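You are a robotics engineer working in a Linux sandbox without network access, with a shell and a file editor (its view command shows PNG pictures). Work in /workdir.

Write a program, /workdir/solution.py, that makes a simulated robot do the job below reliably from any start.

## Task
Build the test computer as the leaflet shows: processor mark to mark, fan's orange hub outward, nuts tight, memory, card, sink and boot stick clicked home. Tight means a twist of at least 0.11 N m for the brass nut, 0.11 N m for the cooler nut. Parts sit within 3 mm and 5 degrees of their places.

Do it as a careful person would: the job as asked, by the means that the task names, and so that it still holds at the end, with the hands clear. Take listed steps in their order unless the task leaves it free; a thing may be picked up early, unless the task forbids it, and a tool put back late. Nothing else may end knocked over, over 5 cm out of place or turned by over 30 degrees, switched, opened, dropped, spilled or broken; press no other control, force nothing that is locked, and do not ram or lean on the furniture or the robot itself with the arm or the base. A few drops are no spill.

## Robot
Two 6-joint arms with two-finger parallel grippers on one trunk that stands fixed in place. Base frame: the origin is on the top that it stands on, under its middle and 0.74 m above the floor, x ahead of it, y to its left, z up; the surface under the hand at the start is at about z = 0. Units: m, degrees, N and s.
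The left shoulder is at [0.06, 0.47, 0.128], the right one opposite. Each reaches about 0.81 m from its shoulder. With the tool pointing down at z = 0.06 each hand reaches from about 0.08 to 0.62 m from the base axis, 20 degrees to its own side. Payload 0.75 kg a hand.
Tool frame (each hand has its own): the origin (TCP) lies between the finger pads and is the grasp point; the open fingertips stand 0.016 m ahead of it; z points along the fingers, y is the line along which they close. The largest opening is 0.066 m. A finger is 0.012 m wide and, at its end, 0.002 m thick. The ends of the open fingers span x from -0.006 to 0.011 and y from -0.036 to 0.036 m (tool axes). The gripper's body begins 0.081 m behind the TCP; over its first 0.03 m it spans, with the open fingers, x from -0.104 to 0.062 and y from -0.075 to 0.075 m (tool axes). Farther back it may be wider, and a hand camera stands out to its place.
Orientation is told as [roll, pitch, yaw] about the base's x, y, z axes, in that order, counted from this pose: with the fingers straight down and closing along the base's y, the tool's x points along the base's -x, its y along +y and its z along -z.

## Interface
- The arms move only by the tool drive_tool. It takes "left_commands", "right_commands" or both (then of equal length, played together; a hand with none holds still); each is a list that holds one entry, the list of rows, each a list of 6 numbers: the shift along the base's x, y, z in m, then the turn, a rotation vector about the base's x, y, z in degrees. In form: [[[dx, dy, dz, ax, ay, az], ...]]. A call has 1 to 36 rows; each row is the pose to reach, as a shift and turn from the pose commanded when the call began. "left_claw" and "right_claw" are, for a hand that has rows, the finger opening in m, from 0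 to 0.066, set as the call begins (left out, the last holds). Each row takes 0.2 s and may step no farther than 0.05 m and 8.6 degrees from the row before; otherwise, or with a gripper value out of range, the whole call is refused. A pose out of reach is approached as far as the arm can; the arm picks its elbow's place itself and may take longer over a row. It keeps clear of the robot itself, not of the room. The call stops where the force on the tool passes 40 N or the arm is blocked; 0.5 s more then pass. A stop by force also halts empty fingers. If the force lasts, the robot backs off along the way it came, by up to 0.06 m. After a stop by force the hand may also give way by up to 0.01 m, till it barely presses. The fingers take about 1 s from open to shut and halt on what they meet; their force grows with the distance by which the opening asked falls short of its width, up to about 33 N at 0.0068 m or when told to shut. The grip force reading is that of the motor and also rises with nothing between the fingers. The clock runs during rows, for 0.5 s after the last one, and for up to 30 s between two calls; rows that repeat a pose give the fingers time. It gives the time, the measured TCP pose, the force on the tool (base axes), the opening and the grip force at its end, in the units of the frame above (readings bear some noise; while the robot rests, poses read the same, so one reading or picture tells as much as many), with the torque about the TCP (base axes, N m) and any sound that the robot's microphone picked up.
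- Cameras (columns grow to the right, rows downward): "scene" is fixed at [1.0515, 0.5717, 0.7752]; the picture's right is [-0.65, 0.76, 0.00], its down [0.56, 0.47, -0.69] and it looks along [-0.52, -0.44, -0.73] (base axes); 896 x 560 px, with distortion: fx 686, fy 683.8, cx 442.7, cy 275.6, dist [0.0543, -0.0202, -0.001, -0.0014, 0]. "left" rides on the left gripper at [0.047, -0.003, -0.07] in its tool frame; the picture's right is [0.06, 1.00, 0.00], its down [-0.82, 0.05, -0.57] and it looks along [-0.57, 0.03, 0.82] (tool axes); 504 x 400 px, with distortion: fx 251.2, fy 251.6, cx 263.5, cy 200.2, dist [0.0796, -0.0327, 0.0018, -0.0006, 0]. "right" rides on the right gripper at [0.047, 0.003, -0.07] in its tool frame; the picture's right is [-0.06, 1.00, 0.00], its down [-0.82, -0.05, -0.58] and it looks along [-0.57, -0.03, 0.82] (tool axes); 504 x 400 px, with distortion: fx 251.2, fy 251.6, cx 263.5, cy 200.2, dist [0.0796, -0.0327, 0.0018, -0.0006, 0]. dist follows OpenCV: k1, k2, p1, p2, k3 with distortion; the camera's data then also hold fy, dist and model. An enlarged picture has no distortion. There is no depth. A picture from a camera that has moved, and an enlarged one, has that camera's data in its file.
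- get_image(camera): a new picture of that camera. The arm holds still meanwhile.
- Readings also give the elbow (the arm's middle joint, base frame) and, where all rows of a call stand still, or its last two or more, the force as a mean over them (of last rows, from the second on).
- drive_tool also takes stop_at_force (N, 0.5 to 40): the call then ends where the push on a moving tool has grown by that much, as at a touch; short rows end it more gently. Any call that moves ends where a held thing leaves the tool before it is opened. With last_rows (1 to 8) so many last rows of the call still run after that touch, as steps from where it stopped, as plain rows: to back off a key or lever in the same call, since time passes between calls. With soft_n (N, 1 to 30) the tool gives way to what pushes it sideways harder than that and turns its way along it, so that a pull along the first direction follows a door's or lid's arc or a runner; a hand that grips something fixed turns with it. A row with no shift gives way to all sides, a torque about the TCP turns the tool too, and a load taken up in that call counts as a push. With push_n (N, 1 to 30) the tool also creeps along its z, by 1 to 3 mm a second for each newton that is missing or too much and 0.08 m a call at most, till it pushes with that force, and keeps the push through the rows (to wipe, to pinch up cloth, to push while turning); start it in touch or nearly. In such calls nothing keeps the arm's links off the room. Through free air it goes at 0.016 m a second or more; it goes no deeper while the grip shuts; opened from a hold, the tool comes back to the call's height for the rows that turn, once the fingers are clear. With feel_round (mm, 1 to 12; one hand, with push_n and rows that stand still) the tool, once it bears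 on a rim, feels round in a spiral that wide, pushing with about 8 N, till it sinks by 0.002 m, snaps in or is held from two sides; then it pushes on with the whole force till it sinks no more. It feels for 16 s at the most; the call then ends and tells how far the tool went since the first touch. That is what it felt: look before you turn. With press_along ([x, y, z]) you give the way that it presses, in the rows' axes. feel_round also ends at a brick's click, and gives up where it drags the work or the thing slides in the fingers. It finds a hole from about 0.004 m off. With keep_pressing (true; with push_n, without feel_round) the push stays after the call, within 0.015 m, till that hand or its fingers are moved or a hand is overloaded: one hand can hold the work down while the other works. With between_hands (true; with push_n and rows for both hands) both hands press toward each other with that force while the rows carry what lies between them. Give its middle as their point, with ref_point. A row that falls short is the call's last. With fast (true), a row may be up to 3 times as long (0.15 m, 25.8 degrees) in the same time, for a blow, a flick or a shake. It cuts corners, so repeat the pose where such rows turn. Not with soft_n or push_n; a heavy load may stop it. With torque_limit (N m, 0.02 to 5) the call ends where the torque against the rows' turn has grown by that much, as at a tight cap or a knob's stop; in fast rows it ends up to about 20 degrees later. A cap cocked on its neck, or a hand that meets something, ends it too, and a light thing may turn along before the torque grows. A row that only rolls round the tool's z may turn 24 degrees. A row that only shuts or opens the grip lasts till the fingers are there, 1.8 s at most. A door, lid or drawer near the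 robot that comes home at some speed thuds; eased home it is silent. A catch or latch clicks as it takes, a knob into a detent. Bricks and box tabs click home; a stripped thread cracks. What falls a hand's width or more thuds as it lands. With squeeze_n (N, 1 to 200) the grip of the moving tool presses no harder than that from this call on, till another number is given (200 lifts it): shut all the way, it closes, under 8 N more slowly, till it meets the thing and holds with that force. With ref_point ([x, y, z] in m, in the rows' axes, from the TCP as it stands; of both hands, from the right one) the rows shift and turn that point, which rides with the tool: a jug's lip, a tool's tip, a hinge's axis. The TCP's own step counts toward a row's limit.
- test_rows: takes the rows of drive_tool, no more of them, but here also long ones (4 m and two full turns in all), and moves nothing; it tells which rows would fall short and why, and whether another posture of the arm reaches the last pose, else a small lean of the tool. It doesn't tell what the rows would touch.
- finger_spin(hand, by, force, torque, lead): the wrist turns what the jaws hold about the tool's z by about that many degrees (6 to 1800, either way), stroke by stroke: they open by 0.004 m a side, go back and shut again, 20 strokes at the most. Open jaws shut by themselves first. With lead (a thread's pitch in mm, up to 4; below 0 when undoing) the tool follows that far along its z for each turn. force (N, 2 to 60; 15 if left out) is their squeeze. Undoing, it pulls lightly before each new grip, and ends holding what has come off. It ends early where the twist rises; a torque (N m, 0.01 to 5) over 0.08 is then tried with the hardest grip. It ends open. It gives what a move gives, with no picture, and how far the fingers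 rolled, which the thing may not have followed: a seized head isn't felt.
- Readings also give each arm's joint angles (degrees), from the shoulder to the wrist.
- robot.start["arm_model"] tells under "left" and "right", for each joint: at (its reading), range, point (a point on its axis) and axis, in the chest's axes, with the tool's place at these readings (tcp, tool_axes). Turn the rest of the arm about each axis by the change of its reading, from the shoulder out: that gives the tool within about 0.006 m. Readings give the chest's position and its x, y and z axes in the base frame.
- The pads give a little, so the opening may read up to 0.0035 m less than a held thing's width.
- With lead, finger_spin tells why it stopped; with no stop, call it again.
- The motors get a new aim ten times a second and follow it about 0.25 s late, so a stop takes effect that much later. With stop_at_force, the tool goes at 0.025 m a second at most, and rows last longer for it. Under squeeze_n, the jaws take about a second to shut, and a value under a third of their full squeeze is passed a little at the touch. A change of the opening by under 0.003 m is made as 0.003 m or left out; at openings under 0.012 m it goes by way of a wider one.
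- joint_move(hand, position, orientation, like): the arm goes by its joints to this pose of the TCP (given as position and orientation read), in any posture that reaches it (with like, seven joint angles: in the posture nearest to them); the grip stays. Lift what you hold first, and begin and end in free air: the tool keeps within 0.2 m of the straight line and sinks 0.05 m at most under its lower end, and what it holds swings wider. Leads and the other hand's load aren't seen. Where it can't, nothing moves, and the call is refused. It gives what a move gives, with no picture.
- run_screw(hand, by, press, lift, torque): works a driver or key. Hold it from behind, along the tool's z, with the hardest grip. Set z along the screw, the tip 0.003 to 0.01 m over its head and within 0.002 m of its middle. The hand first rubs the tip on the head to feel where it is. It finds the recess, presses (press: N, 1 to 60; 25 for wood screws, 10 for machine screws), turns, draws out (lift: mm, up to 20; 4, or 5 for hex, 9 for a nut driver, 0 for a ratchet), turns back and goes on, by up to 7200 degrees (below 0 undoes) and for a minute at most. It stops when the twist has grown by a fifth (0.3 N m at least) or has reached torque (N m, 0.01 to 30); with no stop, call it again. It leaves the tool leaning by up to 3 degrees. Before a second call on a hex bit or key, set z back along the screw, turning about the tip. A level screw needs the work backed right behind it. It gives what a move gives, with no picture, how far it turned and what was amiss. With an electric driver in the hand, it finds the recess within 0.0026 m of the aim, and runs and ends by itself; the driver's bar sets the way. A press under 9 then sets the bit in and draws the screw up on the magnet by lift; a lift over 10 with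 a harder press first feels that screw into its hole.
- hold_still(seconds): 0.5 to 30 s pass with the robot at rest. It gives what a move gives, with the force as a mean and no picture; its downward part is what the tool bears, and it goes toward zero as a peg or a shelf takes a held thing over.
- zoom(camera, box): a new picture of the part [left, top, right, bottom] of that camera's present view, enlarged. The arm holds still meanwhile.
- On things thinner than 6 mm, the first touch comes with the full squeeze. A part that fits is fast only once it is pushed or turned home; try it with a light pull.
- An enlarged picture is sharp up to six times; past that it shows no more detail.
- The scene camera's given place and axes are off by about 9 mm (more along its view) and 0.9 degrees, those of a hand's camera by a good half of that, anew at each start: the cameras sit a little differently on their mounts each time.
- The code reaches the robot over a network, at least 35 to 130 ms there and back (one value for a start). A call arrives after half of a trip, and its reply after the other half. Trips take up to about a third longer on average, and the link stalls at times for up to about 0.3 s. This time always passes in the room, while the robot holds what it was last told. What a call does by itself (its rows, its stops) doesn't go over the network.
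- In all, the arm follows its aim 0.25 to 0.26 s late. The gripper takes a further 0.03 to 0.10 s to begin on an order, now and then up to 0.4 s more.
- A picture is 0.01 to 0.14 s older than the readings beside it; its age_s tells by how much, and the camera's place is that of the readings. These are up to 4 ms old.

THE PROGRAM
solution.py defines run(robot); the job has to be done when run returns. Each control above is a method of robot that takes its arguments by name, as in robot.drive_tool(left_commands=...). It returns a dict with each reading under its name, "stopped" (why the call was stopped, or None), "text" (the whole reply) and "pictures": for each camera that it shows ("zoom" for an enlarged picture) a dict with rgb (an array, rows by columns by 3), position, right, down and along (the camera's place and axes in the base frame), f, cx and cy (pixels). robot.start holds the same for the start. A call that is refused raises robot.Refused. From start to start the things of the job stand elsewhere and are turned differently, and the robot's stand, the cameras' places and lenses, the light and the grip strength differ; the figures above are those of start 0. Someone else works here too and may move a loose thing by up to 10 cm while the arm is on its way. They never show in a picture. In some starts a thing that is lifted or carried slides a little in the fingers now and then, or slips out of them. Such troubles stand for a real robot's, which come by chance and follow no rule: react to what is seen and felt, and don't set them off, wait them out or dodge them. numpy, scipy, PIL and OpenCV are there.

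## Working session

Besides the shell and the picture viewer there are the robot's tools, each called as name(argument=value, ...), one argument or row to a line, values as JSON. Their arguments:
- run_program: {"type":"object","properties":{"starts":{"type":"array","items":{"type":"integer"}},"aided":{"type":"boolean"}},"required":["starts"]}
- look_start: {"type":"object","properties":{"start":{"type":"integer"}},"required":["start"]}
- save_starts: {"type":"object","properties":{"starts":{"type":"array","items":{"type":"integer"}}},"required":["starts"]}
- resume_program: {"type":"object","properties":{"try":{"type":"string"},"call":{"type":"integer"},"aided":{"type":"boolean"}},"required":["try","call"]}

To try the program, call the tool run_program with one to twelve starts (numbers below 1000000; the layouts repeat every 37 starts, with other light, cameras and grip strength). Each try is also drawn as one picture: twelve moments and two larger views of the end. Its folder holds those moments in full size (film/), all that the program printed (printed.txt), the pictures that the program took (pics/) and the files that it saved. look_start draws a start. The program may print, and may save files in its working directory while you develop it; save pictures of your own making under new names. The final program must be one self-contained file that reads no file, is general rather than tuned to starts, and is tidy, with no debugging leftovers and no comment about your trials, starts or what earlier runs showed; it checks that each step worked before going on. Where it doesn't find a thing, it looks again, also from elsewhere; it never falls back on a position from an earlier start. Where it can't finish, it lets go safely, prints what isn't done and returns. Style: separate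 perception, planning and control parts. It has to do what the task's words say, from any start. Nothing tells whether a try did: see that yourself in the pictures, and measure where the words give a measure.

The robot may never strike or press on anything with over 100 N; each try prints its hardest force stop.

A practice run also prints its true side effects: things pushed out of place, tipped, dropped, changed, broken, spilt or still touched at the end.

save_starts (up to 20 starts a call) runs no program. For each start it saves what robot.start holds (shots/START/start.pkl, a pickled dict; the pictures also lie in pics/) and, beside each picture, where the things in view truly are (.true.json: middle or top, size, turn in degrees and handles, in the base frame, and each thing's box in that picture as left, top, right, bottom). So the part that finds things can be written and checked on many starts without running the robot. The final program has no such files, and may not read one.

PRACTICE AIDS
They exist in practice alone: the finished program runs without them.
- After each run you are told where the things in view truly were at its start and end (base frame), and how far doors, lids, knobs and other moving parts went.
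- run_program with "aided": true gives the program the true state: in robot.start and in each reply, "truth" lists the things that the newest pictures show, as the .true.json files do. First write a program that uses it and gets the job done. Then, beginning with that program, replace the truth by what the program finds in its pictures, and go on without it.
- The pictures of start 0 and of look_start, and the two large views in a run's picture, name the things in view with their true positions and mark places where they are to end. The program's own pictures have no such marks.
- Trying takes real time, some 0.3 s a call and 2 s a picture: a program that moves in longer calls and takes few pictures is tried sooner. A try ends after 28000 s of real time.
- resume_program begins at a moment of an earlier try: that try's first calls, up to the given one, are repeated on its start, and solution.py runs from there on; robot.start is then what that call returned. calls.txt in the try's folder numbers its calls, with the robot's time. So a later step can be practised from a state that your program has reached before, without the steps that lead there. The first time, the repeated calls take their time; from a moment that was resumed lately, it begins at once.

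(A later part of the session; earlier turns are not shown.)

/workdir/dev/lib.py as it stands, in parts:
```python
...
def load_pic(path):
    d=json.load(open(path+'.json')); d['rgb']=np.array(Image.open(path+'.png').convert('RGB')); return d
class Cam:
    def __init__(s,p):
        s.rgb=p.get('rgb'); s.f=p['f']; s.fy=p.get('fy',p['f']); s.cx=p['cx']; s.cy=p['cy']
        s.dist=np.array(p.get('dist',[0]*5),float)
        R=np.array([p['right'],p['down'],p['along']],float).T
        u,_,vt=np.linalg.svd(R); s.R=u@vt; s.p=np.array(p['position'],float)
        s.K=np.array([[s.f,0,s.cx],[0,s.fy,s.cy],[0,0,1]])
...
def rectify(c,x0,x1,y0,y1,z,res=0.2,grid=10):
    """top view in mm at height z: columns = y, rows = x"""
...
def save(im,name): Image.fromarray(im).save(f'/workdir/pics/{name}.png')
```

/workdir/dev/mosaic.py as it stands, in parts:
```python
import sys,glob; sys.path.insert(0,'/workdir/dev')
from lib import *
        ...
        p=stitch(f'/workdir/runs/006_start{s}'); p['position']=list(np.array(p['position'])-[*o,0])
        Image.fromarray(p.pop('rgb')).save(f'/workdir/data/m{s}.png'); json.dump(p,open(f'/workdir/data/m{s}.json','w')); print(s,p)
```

View /workdir/pics/r7.png

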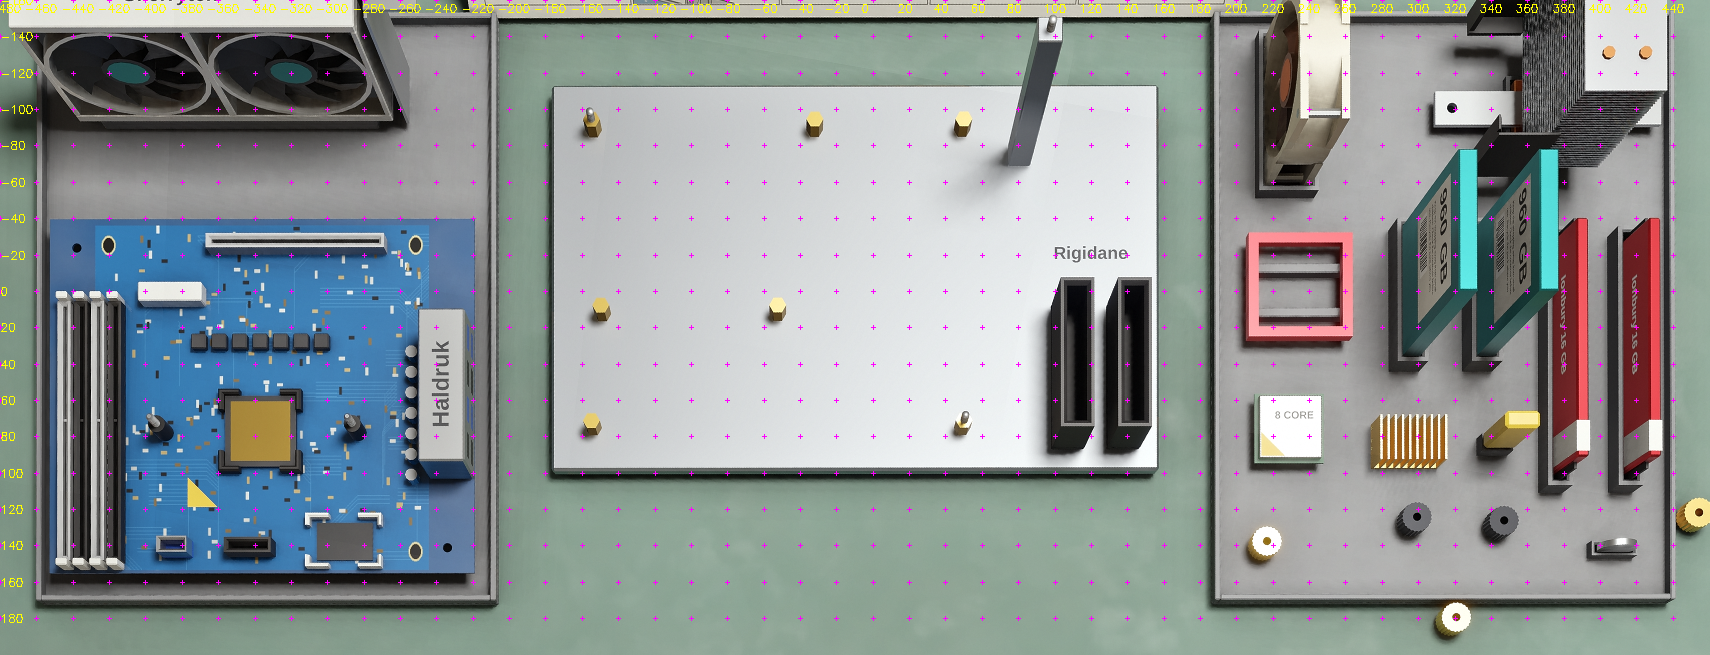

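```bash
cd /workdir; mkdir -p src; cat > src/a_geometry.py <<'EOF'
from dataclasses import dataclass, field

import cv2
import numpy as np
from scipy.spatial import ConvexHull
from scipy.spatial.transform import Rotation

# ======================================================================================
# Geometry
# ======================================================================================

MM = 0.001
DEG = np.pi / 180
X, Y, Z = np.eye(3)
DOWN = np.diag([-1.0, 1.0, -1.0])


def rot(vector):
    return cv2.Rodrigues(np.asarray(vector, float))[0]


def rotvec(matrix):
    return Rotation.from_matrix(matrix[:3, :3]).as_rotvec()


def pose(rotation=None, position=(0, 0, 0)):
    result = np.eye(4)
    if rotation is not None:
        result[:3, :3] = rotation
    result[:3, 3] = position
    return result


def at(x=0.0, y=0.0, z=0.0, yaw=0.0):
    """A pose given in millimetres and degrees."""
    return pose(rot(Z * yaw * DEG), np.array([x, y, z]) * MM)


def shift(vector):
    return pose(None, vector)


def turn_about(vector, centre):
    rotation = rot(vector)
    return pose(rotation, centre - rotation @ centre)


def inverse(matrix):
    return pose(matrix[:3, :3].T, -matrix[:3, :3].T @ matrix[:3, 3])


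def carry(matrix, points):
    return np.asarray(points) @ matrix[:3, :3].T + matrix[:3, 3]


def unit(vectors):
    return vectors / (np.linalg.norm(vectors, axis=-1, keepdims=True) + 1e-12)


def yaw_of(matrix):
    return np.arctan2(matrix[1, 0], matrix[0, 0])


def wrap(angle):
    return (angle + np.pi) % (2 * np.pi) - np.pi


def difference(start, end):
    """Shift and rotation vector that lead from one pose to another."""
    return end[:3, 3] - start[:3, 3], rotvec(end[:3, :3] @ start[:3, :3].T)


def between(start, end, share):
    move, turn = difference(start, end)
    return pose(rot(turn * share) @ start[:3, :3], start[:3, 3] + move * share)


def ranges(counts):
    """For counts [2, 3]: the owners [0, 0, 1, 1, 1] and the ranks [0, 1, 0, 1, 2]."""
    owner = np.repeat(np.arange(len(counts)), counts)
    return owner, np.arange(len(owner)) - (np.cumsum(counts) - counts)[owner]


@dataclass
class Solid:
    """A convex piece of a thing: its corners in millimetres and its colour."""
    corners: np.ndarray
    colour: tuple
    exact: bool = True


def box(xs, ys, zs, colour, exact=True):
    return Solid(np.array([[x, y, z] for x in xs for y in ys for z in zs], float), colour, exact)


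def rod(centre, radius, span, colour, axis=2, sides=20, exact=True):
    """A cylinder along one axis; centre holds the two other coordinates in cyclic order."""
    angles = (np.arange(sides) + 0.5) * 2 * np.pi / sides
    corners = np.array([[centre[0] + radius * np.cos(a), centre[1] + radius * np.sin(a), end]
                        for end in span for a in angles])
    return Solid(np.roll(corners, axis + 1, axis=1), colour, exact)


def walls(xs, ys, zs, thickness, colour):
    """Four walls inside the given outline."""
    (x0, x1), (y0, y1), t = xs, ys, thickness
    return [box((x0, x0 + t), ys, zs, colour), box((x1 - t, x1), ys, zs, colour),
            box(xs, (y0, y0 + t), zs, colour), box(xs, (y1 - t, y1), zs, colour)]


def about(middle, half):
    return middle - half, middle + half


class Shape:
    """A rigid thing as a union of convex solids, with their planes and edges in metres."""

    def __init__(self, solids):
        planes, counts, ends, normals, owners, bounds = [], [], [], [], [], []
        for index, solid in enumerate(solids):
            corners = solid.corners * MM
            hull = ConvexHull(corners)
            alike = np.abs(hull.equations[:, None] - hull.equations[None]).max(axis=2) < 1e-6
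            face = alike.argmax(axis=1)
            planes.append(hull.equations[np.unique(face)])
            counts.append(len(planes[-1]))
            bounds.append(box(*zip(corners.min(axis=0), corners.max(axis=0)), None).corners)
            if not solid.exact:
                continue
            facet, corner = np.nonzero(face[:, None] < face[hull.neighbors])
            pairs = hull.simplices[facet[:, None], (corner[:, None] + [1, 2]) % 3]
            ends.append(corners[pairs])
            normals.append(hull.equations[np.c_[facet, hull.neighbors[facet, corner]], :3])
            owners.append(np.full(len(pairs), index))
        self.solids = solids
        self.planes = np.concatenate(planes)
        self.plane_count = np.array(counts)
        self.first_plane = np.cumsum(counts) - self.plane_count
        self.bounds = np.array(bounds)
        self.colours = np.array([solid.colour for solid in solids], float)
        self.edge_ends = np.concatenate(ends) if ends else np.zeros((0, 2, 3))
        self.edge_normals = np.concatenate(normals) if ends else np.zeros((0, 2, 3))
        self.edge_owner = np.concatenate(owners) if ends else np.zeros(0, int)
        self.low = self.bounds.min(axis=(0, 1))
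        self.high = self.bounds.max(axis=(0, 1))
        self.corners = box(*zip(self.low, self.high), None).corners
EOF
cat > src/c_vision.py <<'EOF'
# ======================================================================================
# Perception: pictures, drawings of the models, and fitting one to the other
# ======================================================================================

NEAR = 0.012


class View:
    """A picture without distortion and the camera that took it."""

    def __init__(self, picture, place=None):
        self.f, self.centre = picture["f"], np.array([picture["cx"], picture["cy"]], float)
        self.rgb = np.asarray(picture["rgb"])
        if "dist" in picture:
            lens = np.array([[self.f, 0, self.centre[0]], [0, picture["fy"], self.centre[1]], [0, 0, 1]])
            plain = np.array([[self.f, 0, self.centre[0]], [0, self.f, self.centre[1]], [0, 0, 1]])
            maps = cv2.initUndistortRectifyMap(lens, np.array(picture["dist"], float), None, plain,
                                               self.rgb.shape[1::-1], cv2.CV_32FC1)
            self.rgb = cv2.remap(self.rgb, *maps, cv2.INTER_CUBIC, borderMode=cv2.BORDER_REPLICATE)
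        self.size = np.array(self.rgb.shape[1::-1])
        self.told = camera_pose(picture)
        self.pose = self.told if place is None else place
        self._tones = {}

    def project(self, points):
        local = carry(inverse(self.pose), points)
        depth = local[..., 2]
        return local[..., :2] / np.maximum(depth, 1e-4)[..., None] * self.f + self.centre, depth

    def slopes(self, pixels):
        return (pixels - self.centre) / self.f

    def rays(self, pixels):
        slopes = self.slopes(np.asarray(pixels, float))
        return np.concatenate([slopes, np.ones_like(slopes[..., :1])], axis=-1) @ self.pose[:3, :3].T

    def on_level(self, pixels, height):
        rays = self.rays(pixels)
        return self.pose[:3, 3] + rays * (height - self.pose[2, 3]) / rays[..., 2:]

    def inside(self, pixels, margin=0):
        return ((pixels >= margin) & (pixels <= self.size - 1 - margin)).all(axis=-1)

    def tones(self, blur):
        if blur not in self._tones:
            self._tones[blur] = cv2.GaussianBlur(tone(self.rgb), (0, 0), blur)
        return self._tones[blur]


def camera_pose(picture):
    left, _, right = np.linalg.svd(np.array([picture["right"], picture["down"], picture["along"]], float).T)
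    return pose(left @ right, picture["position"])


def tone(rgb):
    """Colours on a scale on which a change of light is nearly a constant offset."""
    return np.log(np.asarray(rgb, np.float32) + 25)


def sample(image, pixels):
    pixels = pixels.astype(np.float32)
    return cv2.remap(image, pixels[..., 0], pixels[..., 1], cv2.INTER_LINEAR, borderMode=cv2.BORDER_REPLICATE)


@dataclass
class Hits:
    depth: np.ndarray
    body: np.ndarray
    normal: np.ndarray
    colour: np.ndarray

    def shaded(self):
        return self.colour * (0.72 + 0.28 * self.normal[:, 2:])


def cast(view, pixels, bodies):
    """What the rays through these pixels meet first among bodies, a list of (shape, pose)."""
    count = len(pixels)
    hits = Hits(np.full(count, np.inf), np.full(count, -1), np.zeros((count, 3)), np.zeros((count, 3)))
    rays = view.rays(pixels)
    for index, (shape, place) in enumerate(bodies):
        corners, depth = view.project(carry(place, shape.bounds))
        low, high = corners.min(axis=1), corners.max(axis=1)
        ahead = depth.max(axis=1) > NEAR
        cut = depth.min(axis=1) < 1e-3
        low[cut], high[cut] = -1e6, 1e6
        solids = np.flatnonzero(ahead & (high >= 0).all(axis=1) & (low <= view.size).all(axis=1))
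        if not len(solids):
            continue
        low, high = low[solids], high[solids]
        near = np.flatnonzero(((pixels >= low.min(axis=0)) & (pixels <= high.max(axis=0))).all(axis=1))
        u, v = pixels[near, :1], pixels[near, 1:]
        ray, solid = np.nonzero((u >= low[:, 0]) & (u <= high[:, 0]) & (v >= low[:, 1]) & (v <= high[:, 1]))
        if not len(ray):
            continue
        ray, solid = near[ray], solids[solid]
        counts = shape.plane_count[solid]
        pair, rank = ranges(counts)
        plane = shape.first_plane[solid][pair] + rank
        normals = shape.planes[:, :3] @ place[:3, :3].T
        outside = shape.planes[:, :3] @ carry(inverse(place), view.pose[:3, 3]) + shape.planes[:, 3]
        slope = np.einsum("ij,ij->i", normals[plane], rays[ray[pair]]) + 1e-12
        reach = -outside[plane] / slope
        starts = np.cumsum(counts) - counts
        entering = np.where(slope < 0, reach, -np.inf)
        enter = np.maximum.reduceat(entering, starts)
        leave = np.minimum.reduceat(np.where(slope < 0, np.inf, reach), starts)
        face = np.maximum.reduceat(np.where(entering == enter[pair], plane, 0), starts)
        met = np.flatnonzero((enter < leave) & (enter > NEAR) & (enter < hits.depth[ray]))
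        met = met[np.argsort(-enter[met], kind="stable")]
        hits.depth[ray[met]] = enter[met]
        hits.body[ray[met]] = index
        hits.normal[ray[met]] = normals[face[met]]
        hits.colour[ray[met]] = shape.colours[solid[met]]
    return hits


@dataclass
class Outline:
    """Points on the visible edges of some bodies, and the step in colour expected across each."""
    points: np.ndarray
    tangents: np.ndarray
    steps: np.ndarray
    body: np.ndarray
    edge: np.ndarray


def image_normals(view, points, tangents):
    pixels, depth = view.project(points)
    along = unit(view.project(points + 1e-4 * tangents)[0] - pixels)
    return pixels, along[:, ::-1] * [1, -1], depth


def outline(view, bodies, others, spacing, gap=1.5, limit=900):
    """Edge points of bodies, about spacing pixels apart, that neither they nor others hide."""
    eye = view.pose[:3, 3]
    found = []
    for index, (shape, place) in enumerate(bodies):
        ends = carry(place, shape.edge_ends)
        normals = shape.edge_normals @ place[:3, :3].T
        facing = np.einsum("ijk,ik->ij", normals, eye - ends[:, 0]) > 0
        sharp = (normals[:, 0] * normals[:, 1]).sum(axis=1) < 0.85
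        pixels, depth = view.project(ends)
        wanted = np.where(sharp, facing.any(axis=1), facing[:, 0] != facing[:, 1]) & (depth.max(axis=1) > NEAR)
        wanted &= (depth.min(axis=1) < NEAR) | ((pixels.max(axis=1) > 0) & (pixels.min(axis=1) < view.size)).all(axis=1)
        span = ends[:, 1] - ends[:, 0]
        sight = unit(ends.mean(axis=1) - eye)
        length = np.linalg.norm(np.cross(span, sight), axis=1) * view.f / np.maximum(depth.mean(axis=1), 0.06)
        scatter = (np.arange(len(length)) * 0.618) % 1
        counts = np.where(wanted & (length > 0.5), np.floor(length / spacing + scatter), 0).astype(int)
        edge, rank = ranges(counts)
        points = ends[edge, 0] + span[edge] * ((rank + 0.5) / counts[edge])[:, None]
        found.append((points, unit(span[edge]), np.full(len(edge), index), edge))
    points, tangents, body, edge = (np.concatenate(column) for column in zip(*found))
    pixels, normals, depth = image_normals(view, points, tangents)
    keep = np.flatnonzero(view.inside(pixels, 4) & (depth > NEAR))
    if len(keep) > 2 * limit:
        keep = keep[np.linspace(0, len(keep) - 1, 2 * limit).astype(int)]
    count = len(keep)
    sides = np.concatenate([pixels[keep] - gap * normals[keep], pixels[keep] + gap * normals[keep]])
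    hits = cast(view, sides, bodies + others)
    met = np.isfinite(hits.depth)
    spots = eye + view.rays(sides) * np.where(met, hits.depth, 0)[:, None]
    own = np.tile(points[keep], (2, 1))
    on_face = met & (np.abs(((spots - own) * hits.normal).sum(axis=1)) < 0.15 * MM)
    on_face &= (np.linalg.norm(spots - own, axis=1) < 12 * gap * np.tile(depth[keep], 2) / view.f)
    on_face &= hits.body == np.tile(body[keep], 2)
    hidden = ~on_face & (hits.depth < np.tile(depth[keep], 2) - 0.5 * MM - 4 * gap * np.tile(depth[keep], 2) / view.f)
    first, second = slice(0, count), slice(count, None)
    colours = tone(hits.shaded())
    steps = np.where((met[first] & met[second])[:, None], colours[second] - colours[first], 0)
    flat = ((hits.normal[first] * hits.normal[second]).sum(axis=1) > 0.9) & (np.abs(steps).max(axis=1) < 0.03)
    flat &= np.abs(((spots[first] - spots[second]) * hits.normal[first]).sum(axis=1)) < 2 * MM
    good = (on_face[first] | on_face[second]) & ~hidden[first] & ~hidden[second] & ~flat
    keep = keep[good]
    return Outline(points[keep], tangents[keep], steps[good], body[keep], edge[keep])


def edge_strength(changes, steps):
    """How well changes of tone (..., points, offsets, 3) suit the steps that the model expects."""
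    size = np.linalg.norm(changes, axis=-1)
    expected = np.linalg.norm(steps, axis=-1)[:, None]
    agreement = np.einsum("...ijk,ik->...ij", changes, unit(steps)) / (size + 1e-6)
    certainty = np.clip((expected - 0.35) / 0.7, 0, 1)
    return size * (1 - certainty + certainty * np.clip(0.4 + agreement, 0, 1))


def nearby_edges(view, pixels, normals, steps, reach, blur):
    """Edges along each normal within reach: their offsets and strengths (zero where there is none)."""
    offsets = np.arange(-reach - 2, reach + 3) * max(1.0, blur * 0.75)
    line = pixels[:, None] + offsets[None, :, None] * normals[:, None]
    side = 1.5 * blur * normals[:, None, ::-1] * [1, -1]
    image = view.tones(blur)
    profile = sample(image, line) + sample(image, line + side) + sample(image, line - side)
    strength = edge_strength((profile[:, 2:] - profile[:, :-2]) / 3, steps)
    before, middle, after = strength[:, :-2], strength[:, 1:-1], strength[:, 2:]
    peak = (middle > before) & (middle >= after)
    fraction = np.where(peak, 0.5 * (before - after) / np.minimum(before - 2 * middle + after, -1e-9), 0)
    return offsets[2:-2] + fraction * (offsets[1] - offsets[0]), np.where(peak, middle, 0)


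def motion_rows(view, points, normals, centre):
    """Pixels that each point moves along its normal for a shift and a turn about centre."""
    pixels, depth = view.project(points)
    pull = np.c_[normals, -(normals * view.slopes(pixels)).sum(axis=1)] * (view.f / depth)[:, None]
    pull = pull @ view.pose[:3, :3].T
    return np.c_[pull, np.cross(points - centre, pull)]
EOF
cat > dev/mfit.py <<'EOF'
"""dev: joint refinement of camera poses and model parameters on edges"""
import sys,json; sys.path.insert(0,'/workdir/dev')
import numpy as np, cv2
from PIL import Image
for f in ('a_geometry','c_vision'): exec(open(f'/workdir/src/{f}.py').read())
from lib import load_pic, rectify, save
np.set_printoptions(precision=2,suppress=True,linewidth=170)
def getview(name):
    p=load_pic('/workdir/data/'+name); v=View(p); v.name=name
    if 'fitted' in p: v.pose=np.array(p['fitted'])
    return v
def putview(v):
    p=json.load(open(f'/workdir/data/{v.name}.json')); p['fitted']=v.pose.tolist(); json.dump(p,open(f'/workdir/data/{v.name}.json','w'))
class C:
    def __init__(s,v): s.rgb=v.rgb; s.f=s.fy=v.f; s.cx,s.cy=v.centre; s.R=v.pose[:3,:3]; s.p=v.pose[:3,3]
def rect(v,x0,x1,y0,y1,z,res=0.2,grid=10,T=None,gain=1):
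    c=C(v)
    if T is not None: P=inverse(T)@v.pose; c.R=P[:3,:3]; c.p=P[:3,3]
    if gain!=1: c.rgb=(255*(c.rgb/255)**(1/gain)).astype(np.uint8)
    return rectify(c,x0,x1,y0,y1,z,res,grid)
def crop(v,P,half,out=500,bodies=None,others=[],gain=1):
    """crop round the 3D point P (m); half in m"""
    uv,d=v.project(np.array(P)); h=half*v.f/d; k=out/(2*h)
    M=np.array([[k,0,out/2-k*uv[0]],[0,k,out/2-k*uv[1]]]); im=cv2.warpAffine(v.rgb,M,(out,out),flags=cv2.INTER_CUBIC)
    if gain!=1: im=(255*(im/255)**(1/gain)).astype(np.uint8)
    if bodies:
        w=View(dict(f=v.f*k,cx=v.centre[0]*k+M[0,2],cy=v.centre[1]*k+M[1,2],rgb=im,position=[0,0,0],right=X,down=Y,along=Z),v.pose); im=draw(w,bodies,others)
    return im
def draw(v,bodies,others=[],col=(255,0,255),im=None,spacing=5):
    im=v.rgb.copy() if im is None else im
    o=outline(v,bodies,others,spacing,limit=20000)
    for p in v.project(o.points)[0]: cv2.circle(im,(int(round(p[0]*16)),int(round(p[1]*16))),8,col,-1,cv2.LINE_AA,4)
    return im
def tile(ims,cols):
    h=max(i.shape[0] for i in ims); w=max(i.shape[1] for i in ims); rows=-(-len(ims)//cols)
    out=np.zeros((h*rows,w*cols,3),np.uint8)
    for k,i in enumerate(ims): out[k//cols*h:k//cols*h+i.shape[0],k%cols*w:k%cols*w+i.shape[1]]=i
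    return out
def refine(views,build,params,free,reaches,cams=True,sigma=2.0,others=lambda v:[],spacing=6,quiet=False):
    """build(params, view) -> [(solids, pose)]"""
    params=dict(params); free=list(free)
    for reach in reaches:
        n=len(free)+(6*len(views) if cams else 0); H=np.zeros((n,n)); g=np.zeros(n); stats=[]
        H[:len(free),:len(free)]+=np.eye(len(free))/sigma**2
        for vi,v in enumerate(views):
            raw=build(params,v)
            if not raw: continue
            bodies=[(Shape(s),T) for s,T in raw]
            o=outline(v,bodies,others(v),spacing,limit=3000)
            if len(o.points)<5: continue
            px,nm,dep=image_normals(v,o.points,o.tangents); blur=1.0 if reach<8 else 2.0 if reach<25 else 4.0
            off,st=nearby_edges(v,px,nm,o.steps,int(reach/max(1,blur*.75))+1,blur)
            st=st/(st+0.12)*(st>0.025); sc=st*np.exp(-0.5*(off/(reach*.5))**2); k=sc.argmax(1); i=np.arange(len(k)); r=off[i,k]; w=st[i,k]/(1+(r/(reach*.3))**2)/4
            rows=motion_rows(v,o.points,nm,np.zeros(3)); J=np.zeros((len(r),n))
            # barycentric weights of each point on its solid's corners
            ia=np.zeros((len(r),2),int); fr=np.zeros(len(r)); base=0; allc=[]
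            for bi,(sh,T) in enumerate(bodies):
                cs=np.concatenate([s.corners for s in sh.solids])*MM; own=np.concatenate([[j]*len(s.corners) for j,s in enumerate(sh.solids)])
                for e in np.unique(o.edge[o.body==bi]):
                    m=(o.body==bi)&(o.edge==e); cand=np.flatnonzero(own==sh.edge_owner[e]); a,b=sh.edge_ends[e]
                    ia[m]=[base+cand[np.abs(cs[cand]-q).sum(1).argmin()] for q in (a,b)]
                    fr[m]=(carry(inverse(T),o.points[m])-a)@(b-a)/((b-a)@(b-a))
                base+=len(cs)
            cor=lambda raw:np.concatenate([carry(T,np.concatenate([s.corners for s in ss])*MM) for ss,T in raw]); c0=cor(raw)
            for j,name in enumerate(free):
                d=(cor(build({**params,name:params[name]+0.01},v))-c0)/0.01
                J[:,j]=((d[ia[:,0]]*(1-fr)[:,None]+d[ia[:,1]]*fr[:,None])*rows[:,:3]).sum(1)
            if cams:
                s=slice(len(free)+6*vi,len(free)+6*vi+6); J[:,s]=rows
            H+=J.T@(J*w[:,None]); g+=J.T@(w*r); stats.append(f'{v.name}:{len(r)}/{np.median(np.abs(r[w>0])):.2f}')
        if cams: H[len(free):,len(free):]+=np.eye(6*len(views))/0.01**2
        d=np.linalg.solve(H,g)
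        for j,name in enumerate(free): params[name]+=d[j]
        if cams:
            for vi,v in enumerate(views):
                e=d[len(free)+6*vi:][:6]; v.pose=inverse(pose(rot(e[3:]),e[:3]))@v.pose
    sd=np.sqrt(np.diag(np.linalg.inv(H)))
    if not quiet: print(' '.join(stats)); print(', '.join(f'{k}={params[k]:.2f}'+(f'(±{sd[j]:.1f})' if sd[j]>.15 else '') for j,k in enumerate(free)))
    return params
EOF
python3 - <<'EOF'
import sys; sys.path.insert(0,'/workdir/dev')
from mfit import *
ims=[]
for n in ('m4','m0','m16','m18'):
    ims.append(rect(getview(n),-170,200,-490,470,5,1.1,40))
save(tile(ims,2),'t')
EOF
```

```text
(no output)
```

View /workdir/pics/t.png

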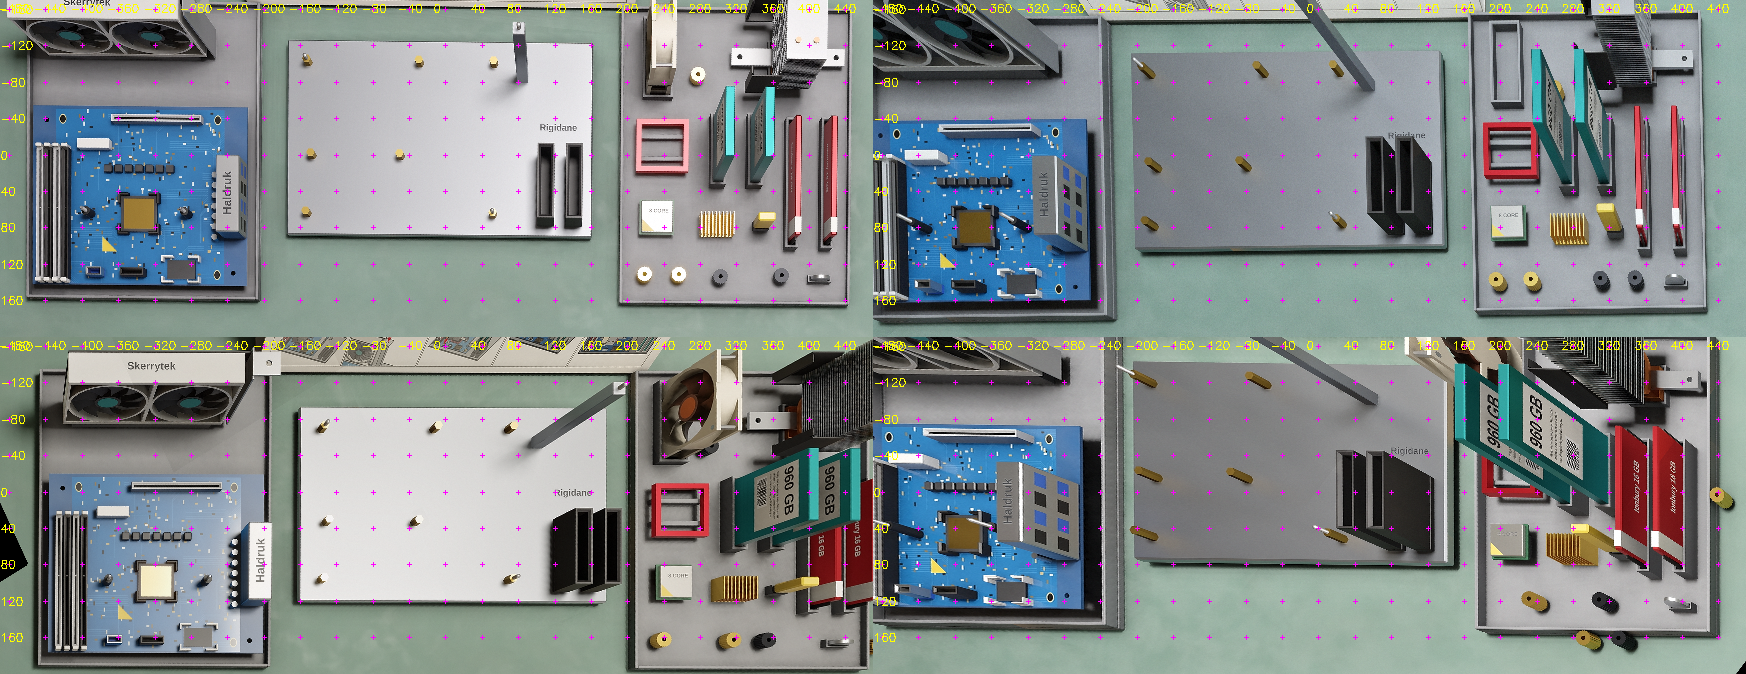

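```bash
cd /workdir; python3 - <<'EOF'
import sys; sys.path.insert(0,'/workdir/dev')
from mfit import *
from scipy.optimize import least_squares
G=(140,140,145)
# rectified pixel picks: plate corners (back-right(-y), back-left, front-left, front-right) , left tray front +y corner, right tray front +y corner
picks={'m7':(0.55,-160,-480,[(553,87),(1157,86),(1157,467),(553,468),(1676,596),(497,601)]),
'm4':(1.1,-170,-490,[(289,41),(592,44),(590,237),(287,234),(848,303),(259,299)]),
'm0':(1.1,-170,-490,[(1133-873,48),(1441-873,53),(1443-873,246),(1136-873,247),(1706-873,305),(1112-873,314)]),
'm16':(1.1,-170,-490,[(301,408-337),(605,407-337),(605,600-337),(301,600-337),None,(269,663-337)]),
'm18':(1.1,-170,-490,[(1137-873,364-337),None,(1446-873,563-337),(1151-873,557-337),(1693-873,628-337),(1119-873,620-337)])}
W=np.array([[-105,-165,6],[-105,165,6],[105,165,6],[105,-165,6],[177,449,10],[177,-196,10]])*MM
views=[]
for n,(res,x0,y0,pts) in picks.items():
    v=getview(n); v.pose=v.told; ok=[i for i,p in enumerate(pts) if p]
    uv=v.project(np.array([[x0+pts[i][1]*res,y0+pts[i][0]*res,5] for i in ok])*MM)[0]
    def f(e):
        v.pose=pose(rot(e[3:])@v.told[:3,:3],v.told[:3,3]+e[:3]); return np.r_[(v.project(W[ok])[0]-uv).ravel()/4,e[:3]/.01,e[3:]/.015]
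    o=least_squares(f,np.zeros(6)); f(o.x); print(n,o.x[:3]*1000,o.x[3:]/DEG,np.abs(o.fun[:-6]).max()*4); views.append(v)
def build(p,v):
    s=[box((-105,105),(-165,165),(0,p['pz']),G)]
    s+=walls((p['lx0'],p['lx1']),(p['ly0'],p['ly1']),(0,p['tz']),p['tt'],G)+[box((p['lx0']+1,p['lx1']-1),(p['ly0']+1,p['ly1']-1),(0,4),G)]
    s+=walls((p['rx0'],p['rx1']),(p['ry0'],p['ry1']),(0,p['tz']),p['tt'],G)+[box((p['rx0']+1,p['rx1']-1),(p['ry0']+1,p['ry1']-1),(0,4),G)]
    s+=[box(about(p['bx'],p['bw']),about(p['by'],p['bl']),(p['bz']-1.6,p['bz']),(40,110,190))]
    s+=[box(about(p['px'],6),about(p['py'],6),(p['pz'],p['ph']),G)]
    return [(s,np.eye(4))]
p=dict(pz=6,lx0=-145,lx1=177,ly0=195,ly1=449,rx0=-145,rx1=177,ry0=-449,ry1=-196,tz=10,tt=4,bx=67,by=-320,bw=95.5,bl=114.5,bz=19.6,px=-66,py=89,ph=138)
p=refine(views,build,p,p.keys(),[20,14,10,7,5,4,3,3])
for v in views: putview(v)
ims=[crop(v,P,0.025,300,[(Shape(build(p,v)[0][0]),np.eye(4))]) for P in ([.105,-.18,0],[.17,-.21,0.01],[-.066,.089,.135]) for v in views]
save(tile(ims,5),'t')
EOF
```

```text
m7 [ 3.5   2.73 -2.19] [ 0.3  -0.12 -0.23] 3.9903525343070214
m4 [ 1.88 -0.35 -0.47] [ 0.4  -0.56  0.37] 3.612163715151837
m0 [0.15 8.6  3.1 ] [ 0.57 -0.61 -0.9 ] 8.831567234136628
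m16 [-6.6   9.7  -3.37] [-0.63  0.33  0.45] 5.944222100994693
m18 [-0.85 46.56 11.58] [-0.36 -1.49  0.86] 7.215259943274532
m7:3841/0.66 m4:3550/0.59 m0:3860/0.90 m16:3222/0.75 m18:3367/1.52
pz=10.07, lx0=-146.16, lx1=177.33, ly0=196.29, ly1=449.34, rx0=-145.56, rx1=177.29, ry0=-449.50, ry1=-196.77, tz=10.24, tt=2.61, bx=67.60, by=-320.66, bw=95.56, bl=114.18, bz=19.61, px=-65.60, py=88.98, ph=139.09(±0.2)
```

View /workdir/pics/t.png

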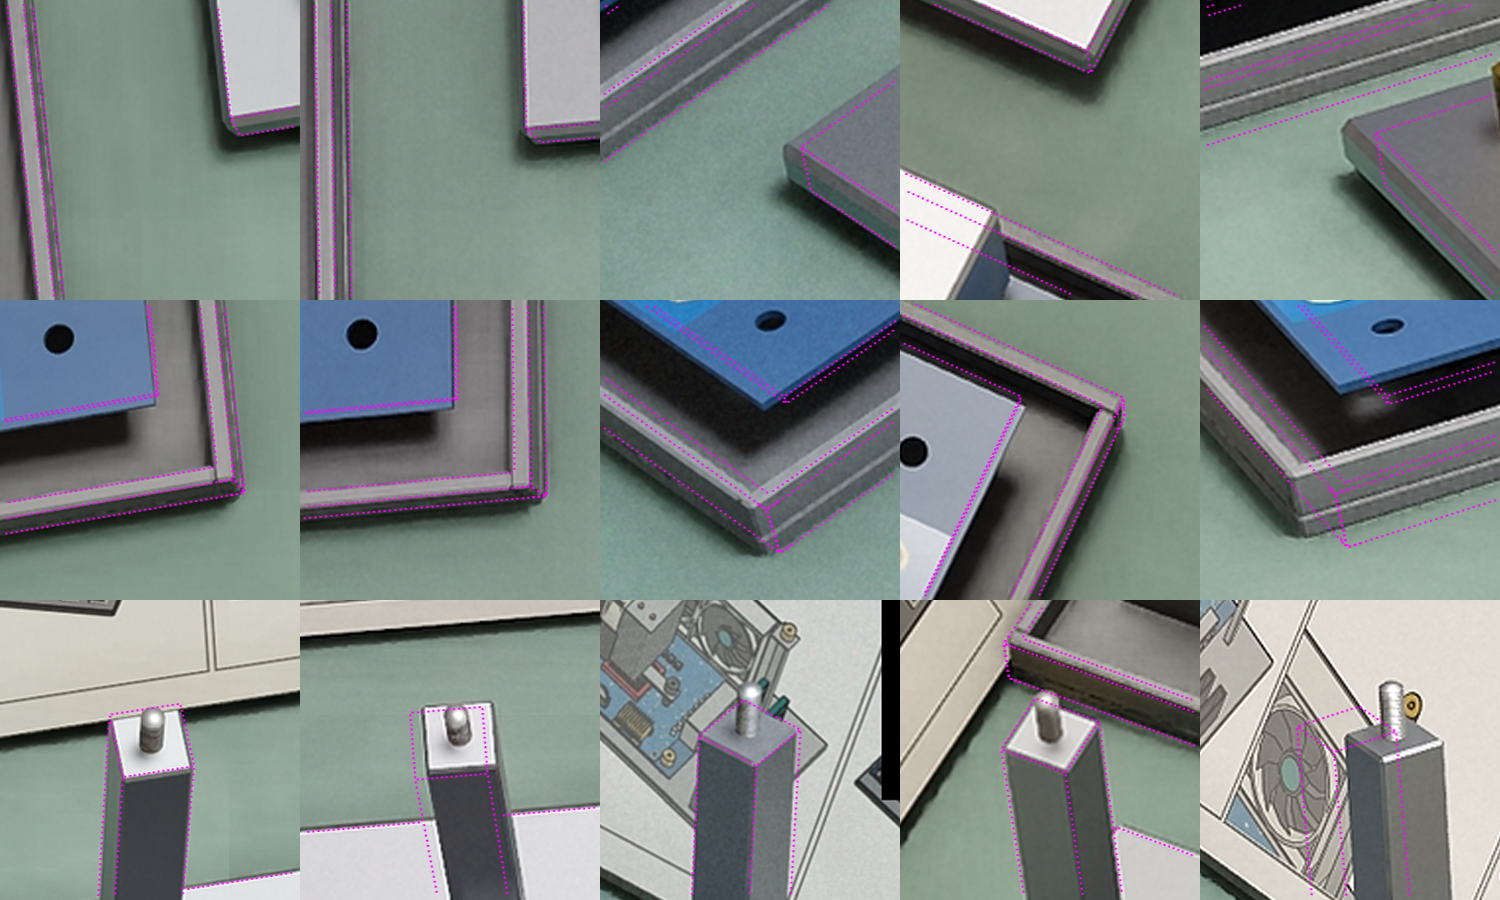

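```bash
cd /workdir; cat > dev/ba.py <<'EOF'
import sys; sys.path.insert(0,'/workdir/dev')
from mfit import *
from scipy.optimize import least_squares
from scipy.sparse import lil_matrix
names=['m7','m4','m0','m16','m18']; views=[getview(n) for n in names]
sift=cv2.SIFT_create(contrastThreshold=0.02)
feats=[]
for v in views:
    im=rect(v,-200,200,-470,470,15,0.3,0); g=cv2.cvtColor(im,cv2.COLOR_RGB2GRAY)
    k,d=sift.detectAndCompute(g,None); p=np.array([q.pt for q in k]); W=np.c_[-200+p[:,1]*.3,-470+p[:,0]*.3,np.full(len(p),15)]*MM
    feats.append((v.project(W)[0],d,W))
bf=cv2.BFMatcher(); pairs=[]
for a in range(5):
    for b in range(a+1,5):
        m=[x for x,y in bf.knnMatch(feats[a][1],feats[b][1],k=2) if x.distance<0.75*y.distance]
        m=[(x.queryIdx,x.trainIdx) for x in m if np.linalg.norm(feats[a][2][x.queryIdx]-feats[b][2][x.trainIdx])<0.15]
        pairs+=[(a,b,feats[a][0][i],feats[b][0][j]) for i,j in m]; print(names[a],names[b],len(m),end='; ')
A=np.array([p[0] for p in pairs]); B=np.array([p[1] for p in pairs]); UA=np.array([p[2] for p in pairs]); UB=np.array([p[3] for p in pairs])
base=[v.pose.copy() for v in views]
def setp(x):
    for i,v in enumerate(views): v.pose=pose(rot(x[6*i+3:6*i+6])@base[i][:3,:3],base[i][:3,3]+x[6*i:6*i+3])
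def tri():
    ra=np.zeros((len(A),3)); rb=ra.copy(); P=np.array([v.pose[:3,3] for v in views])
    for i,v in enumerate(views): ra[A==i]=unit(v.rays(UA[A==i])); rb[B==i]=unit(v.rays(UB[B==i]))
    n=np.cross(ra,rb); d=P[B]-P[A]; nn=(n*n).sum(1)
    return (d*unit(n)).sum(1), P[A]+ra*((np.cross(d,rb)*n).sum(1)/nn)[:,None]
def f(x,s):
    setp(x); r=tri()[0]/s; r=np.sign(r)*np.sqrt(np.log1p(r*r)); return np.r_[r,x*10]
x=np.zeros(30)
for s in (.004,.002,.001,.0004,.0002): x=least_squares(f,x,args=(s,),x_scale=.01).x
setp(x); r,P=tri(); ok=np.abs(r)<.0003; print('\ninliers',ok.sum(),len(ok),np.median(np.abs(r[ok]))*1000)
for i in range(5): print(names[i],x[6*i:6*i+3]*1000,x[6*i+3:6*i+6]/DEG,(ok&((A==i)|(B==i))).sum(),(ok&((A==i)|(B==i))&(P[:,1]>0)).sum())
Q=P[ok]*1000
for nm,m in (('board',(Q[:,1]<-200)&(Q[:,0]>-30)&(abs(Q[:,2]-20)<5)),('rigidane',(abs(Q[:,1]-130)<30)&(abs(Q[:,0]+15)<12)&(abs(Q[:,2]-6)<9)),('cpu',(abs(Q[:,1]-235)<18)&(abs(Q[:,0]-83)<18)),('card',(Q[:,1]<-240)&(Q[:,2]>100))):
    print(nm,m.sum(),np.median(Q[m],0))
m=(Q[:,1]<-200)&(Q[:,0]>-30)&(abs(Q[:,2]-20)<5); o=least_squares(lambda c:Q[m,2]-c[0]-c[1]*Q[m,0]-c[2]*Q[m,1],[20,0,0],loss='cauchy',f_scale=.3); print(o.x*[1,1000,1000])
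for v in views: putview(v)
EOF
python3 dev/ba.py
```

```text
m7 m4 1621; m7 m0 549; m7 m16 679; m7 m18 268; m4 m0 484; m4 m16 593; m4 m18 270; m0 m16 313; m0 m18 522; m16 m18 202; 
inliers 5501 5501 4.493104186591636e-06
m7 [  6.66 299.25 -94.8 ] [ 0. -0. -0.] 3117 3117
m4 [  36.31  125.57 -311.08] [ 0.  0. -0.] 2968 2968
m0 [-111.83 -279.18  169.52] [-0.  0.  0.] 1868 1868
m16 [130.49 730.21  13.63] [ 0. -0.  0.] 1787 1787
m18 [ -61.63 -875.85  222.73] [-0. -0. -0.] 1262 1262
board 0 [nan nan nan]
rigidane 0 [nan nan nan]
cpu 0 [nan nan nan]
card 0 [nan nan nan]
[20.  0.  0.]
numpy/_core/fromnumeric.py:3860: RuntimeWarning: Mean of empty slice.
  return _methods._mean(a, axis=axis, dtype=dtype,
numpy/_core/_methods.py:136: RuntimeWarning: invalid value encountered in divide
  ret = um.true_divide(
```

```bash
cd /workdir; python3 - <<'EOF'
s=open('dev/ba.py').read()
s=s.replace("sift=cv2","for v in views: v.pose=v.told.copy()\nsift=cv2")
s=s.replace("    return (d*unit(n)).sum(1),","    return (d*unit(n)).sum(1)/np.linalg.norm(d,axis=1)*np.linalg.norm(P0[B]-P0[A],axis=1),")
s=s.replace("def setp","P0=np.array([b[:3,3] for b in base])\ndef setp")
s=s.replace("np.r_[r,x*10]","np.r_[r,x*30]").replace("(.004,.002","(.02,.008,.004,.002")
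open('dev/ba.py','w').write(s)
EOF
python3 dev/ba.py
```

```text
m7 m4 1471; m7 m0 493; m7 m16 700; m7 m18 239; m4 m0 463; m4 m16 567; m4 m18 260; m0 m16 258; m0 m18 482; m16 m18 195; 
inliers 1907 5128 0.10996396026254406
m7 [ 47.44 -32.44   5.42] [ 1.04  3.83 -1.63] 1135 320
m4 [123.81 -11.25 -80.31] [-0.93  7.41 -0.2 ] 1030 240
m0 [-40.16   0.46  82.85] [-1.01 -3.44 -1.9 ] 555 74
m16 [ 55.25  16.51 -22.22] [-0.15  6.85 -0.82] 646 181
m18 [-62.97  26.54  17.25] [-3.54 -3.97  1.24] 448 51
board 0 [nan nan nan]
rigidane 0 [nan nan nan]
cpu 41 [ 72.42 222.6   82.78]
card 1136 [  27.71 -318.61  118.7 ]
[20.  0.  0.]
numpy/_core/fromnumeric.py:3860: RuntimeWarning: Mean of empty slice.
  return _methods._mean(a, axis=axis, dtype=dtype,
numpy/_core/_methods.py:136: RuntimeWarning: invalid value encountered in divide
  ret = um.true_divide(
```

```bash
cd /workdir; cat > dev/ba.py <<'EOF'
import sys,pickle,os; sys.path.insert(0,'/workdir/dev')
from mfit import *
from scipy.optimize import least_squares
names=['m7','m4','m0','m16','m18']; views=[getview(n) for n in names]
for v in views: v.pose=v.told.copy()
if not os.path.exists('/workdir/data/pairs.pkl'):
    sift=cv2.SIFT_create(contrastThreshold=0.02); feats=[]
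    for v in views:
        g=cv2.cvtColor(rect(v,-260,200,-470,470,15,0.3,0),cv2.COLOR_RGB2GRAY)
        k,d=sift.detectAndCompute(g,None); p=np.array([q.pt for q in k]); W=np.c_[-260+p[:,1]*.3,-470+p[:,0]*.3,np.full(len(p),15)]*MM
        feats.append((v.project(W)[0],d,W))
    bf=cv2.BFMatcher(); pairs=[]
    for a in range(5):
        for b in range(a+1,5):
            m=[x for x,y in bf.knnMatch(feats[a][1],feats[b][1],k=2) if x.distance<0.75*y.distance]
            pairs+=[(a,b,feats[a][0][x.queryIdx],feats[b][0][x.trainIdx]) for x in m]
    pickle.dump(pairs,open('/workdir/data/pairs.pkl','wb'))
pairs=pickle.load(open('/workdir/data/pairs.pkl','rb'))
A=np.array([p[0] for p in pairs]); B=np.array([p[1] for p in pairs]); UA=np.array([p[2] for p in pairs]); UB=np.array([p[3] for p in pairs])
import matplotlib
EOF
python3 - <<'EOF'
s=open('/workdir/dev/ba.py').read().replace('import matplotlib','')
exec(s)
for a in range(5):
  for b in range(a+1,5):
    m=(A==a)&(B==b); ua=views[a].slopes(UA[m]); ub=views[b].slopes(UB[m])
    E,inl=cv2.findEssentialMat(ua,ub,np.eye(3),cv2.RANSAC,0.9999,1.0/3500,maxIters=20000); inl=inl.ravel()>0
    _,R,t,_=cv2.recoverPose(E[:3],ua[inl],ub[inl],np.eye(3))
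    T=inverse(views[b].pose)@views[a].pose
    W=views[a].on_level(UA[m],.015)*1000
    reg={'board':(W[:,1]<-190)&(W[:,0]>-50),'card':(W[:,1]<-220)&(W[:,0]<-90),'leaf':(abs(W[:,1])<200)&(W[:,0]<-160),'frame':(abs(W[:,1])<170)&(abs(W[:,0])<110),'tray':W[:,1]>190}
    print(names[a],names[b],inl.sum(),m.sum(),rotvec(R@T[:3,:3].T)/DEG,np.degrees(np.arccos(t.ravel()@unit(T[:3,3]))).round(1),{k:f'{(inl&r).sum()}/{r.sum()}' for k,r in reg.items()})
EOF
```

```text
m7 m4 1646 2375 [ 0.72 -0.54  0.6 ] 2.3 {'board': '582/748', 'card': '90/143', 'leaf': '791/1006', 'frame': '58/135', 'tray': '82/255'}
m7 m0 330 792 [ 1.1  -0.99 -0.64] 1.7 {'board': '216/328', 'card': '0/43', 'leaf': '59/123', 'frame': '22/127', 'tray': '25/151'}
m7 m16 594 1101 [0.03 0.25 0.19] 2.6 {'board': '210/319', 'card': '72/139', 'leaf': '222/363', 'frame': '49/88', 'tray': '28/151'}
m7 m18 135 456 [ 2.43  1.39 -1.76] 2.1 {'board': '110/200', 'card': '0/36', 'leaf': '1/44', 'frame': '24/54', 'tray': '0/112'}
m4 m0 298 739 [-1.23 -1.63 -0.32] 1.2 {'board': '217/349', 'card': '0/43', 'leaf': '46/137', 'frame': '17/52', 'tray': '18/151'}
m4 m16 442 825 [ 0.22  0.86 -0.67] 1.5 {'board': '237/343', 'card': '67/122', 'leaf': '64/149', 'frame': '57/78', 'tray': '15/126'}
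m4 m18 160 492 [-1.14 -0.22  0.73] 1.6 {'board': '130/243', 'card': '0/33', 'leaf': '2/52', 'frame': '27/54', 'tray': '1/106'}
m0 m16 144 462 [0.48 2.12 0.49] 1.7 {'board': '88/188', 'card': '1/26', 'leaf': '14/51', 'frame': '23/52', 'tray': '18/116'}
m0 m18 359 822 [0.06 1.55 0.37] 0.5 {'board': '259/428', 'card': '8/59', 'leaf': '37/86', 'frame': '25/54', 'tray': '10/128'}
m16 m18 102 523 [0.44 0.24 0.16] 1.3 {'board': '63/135', 'card': '0/22', 'leaf': '1/71', 'frame': '34/67', 'tray': '3/186'}
```

```bash
cd /workdir; sed -i 's/import matplotlib//' dev/ba.py; cat >> dev/ba.py <<'EOF'
keep=np.zeros(len(A),bool)
for a in range(5):
  for b in range(a+1,5):
    m=np.flatnonzero((A==a)&(B==b))
    E,inl=cv2.findEssentialMat(views[a].slopes(UA[m]),views[b].slopes(UB[m]),np.eye(3),cv2.RANSAC,0.9999,2.0/3500,maxIters=20000); keep[m[inl.ravel()>0]]=True
A,B,UA,UB=A[keep],B[keep],UA[keep],UB[keep]
base=[v.pose.copy() for v in views]
def setp(x):
    for i,v in enumerate(views): v.pose=pose(rot(x[6*i+3:6*i+6])@base[i][:3,:3],base[i][:3,3]+x[6*i:6*i+3])
def tri():
    ra=np.zeros((len(A),3)); rb=ra.copy(); P=np.array([v.pose[:3,3] for v in views])
    for i,v in enumerate(views): ra[A==i]=unit(v.rays(UA[A==i])); rb[B==i]=unit(v.rays(UB[B==i]))
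    n=np.cross(ra,rb); d=P[B]-P[A]; nn=(n*n).sum(1); u=unit(d)
    return (u*n).sum(1)/np.sqrt((np.cross(u,ra)**2).sum(1)+(np.cross(u,rb)**2).sum(1))*3700, P[A]+ra*((np.cross(d,rb)*n).sum(1)/nn)[:,None]
def f(x,s):
    setp(x); r=tri()[0]/s; r=np.sign(r)*np.sqrt(np.log1p(r*r)); return np.r_[r,x*100]
x=np.zeros(30)
for s in (100,30,10,3,1,.6): x=least_squares(f,x,args=(s,),x_scale=.01).x
setp(x); r,P=tri(); ok=np.abs(r)<1; print('inliers',ok.sum(),len(ok),np.median(np.abs(r[ok])))
for i in range(5): print(names[i],x[6*i:6*i+3]*1000,x[6*i+3:6*i+6]/DEG,(ok&((A==i)|(B==i))).sum(),(ok&((A==i)|(B==i))&(P[:,1]>0.15)).sum())
Q=P[ok]*1000
m=(Q[:,1]<-200)&(Q[:,0]>-30)&(abs(Q[:,2]-20)<25); o=least_squares(lambda c:Q[m,2]-c[0]-c[1]*Q[m,0]-c[2]*Q[m,1],[20,0,0],loss='cauchy',f_scale=.3); print(o.x*[1,1000,1000])
for nm,m in (('board',m),('rigidane',(abs(Q[:,1]-130)<30)&(abs(Q[:,0]+15)<15)&(abs(Q[:,2]-6)<25)),('cpu',(abs(Q[:,1]-235)<18)&(abs(Q[:,0]-83)<18)),('card',(Q[:,1]<-240)&(Q[:,2]>100))):
    print(nm,m.sum(),np.median(Q[m],0))
pickle.dump(([v.pose for v in views],Q),open('/workdir/data/ba.pkl','wb'))
EOF
python3 dev/ba.py
```

```text
inliers 4225 4374 0.09685580455098051
m7 [8.32 6.66 2.2 ] [-0.35  0.37  0.06] 2710 210
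m4 [-0.03 -5.13  0.6 ] [ 0.18 -0.39  0.52] 2561 185
m0 [ 1.99  0.1  -0.11] [ 0.39  0.01 -0.98] 1142 86
m16 [-12.66  -0.37  -2.6 ] [-0.51  0.41  0.4 ] 1283 81
m18 [ 2.77 -1.18  0.3 ] [ 0.21 -0.32  0.52] 754 18
[22.68 -2.32 -3.14]
board 1939 [  62.41 -336.51   23.63]
rigidane 287 [-17.19 115.22  14.7 ]
cpu 108 [ 72.95 233.32  18.82]
card 213 [-102.88 -347.07  115.32]
```

```bash
cd /workdir; python3 - <<'EOF'
import sys,pickle; sys.path.insert(0,'/workdir/dev')
from mfit import *
names=['m7','m4','m0','m16','m18']; views=[getview(n) for n in names]
poses,Q=pickle.load(open('/workdir/data/ba.pkl','rb'))
# level with board plane and text on the plate
R=rot([3.14e-3,-2.32e-3,0]); 
Q2=Q@R.T; m=(Q[:,1]<-200)&(Q[:,0]>-30)&(abs(Q[:,2]-23.6)<1); print(np.linalg.lstsq(np.c_[np.ones(m.sum()),Q2[m,:2]/1000],Q2[m,2],rcond=None)[0])
m2=(abs(Q[:,1]-130)<30)&(abs(Q[:,0]+15)<15)&(abs(Q[:,2]-6)<25); print(np.median(Q2[m2],0))
dz=20-np.median(Q2[m,2])
for v,T in zip(views,poses): v.pose=shift([0.008,0.003,dz*MM])@pose(R)@T; putview(v)
print(dz)
ims=[rect(views[k],x-15,x+15,y-15,y+15,10,0.1,5) for k in (0,1,3) for x,y in ((-105,-165),(105,-165),(105,165),(177,449),(177,-449))]
save(tile(ims,5),'t')
EOF
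```

```text
[22.87  0.61  0.64]
[-17.22 115.18  15.04]
-2.6711485012303022
```

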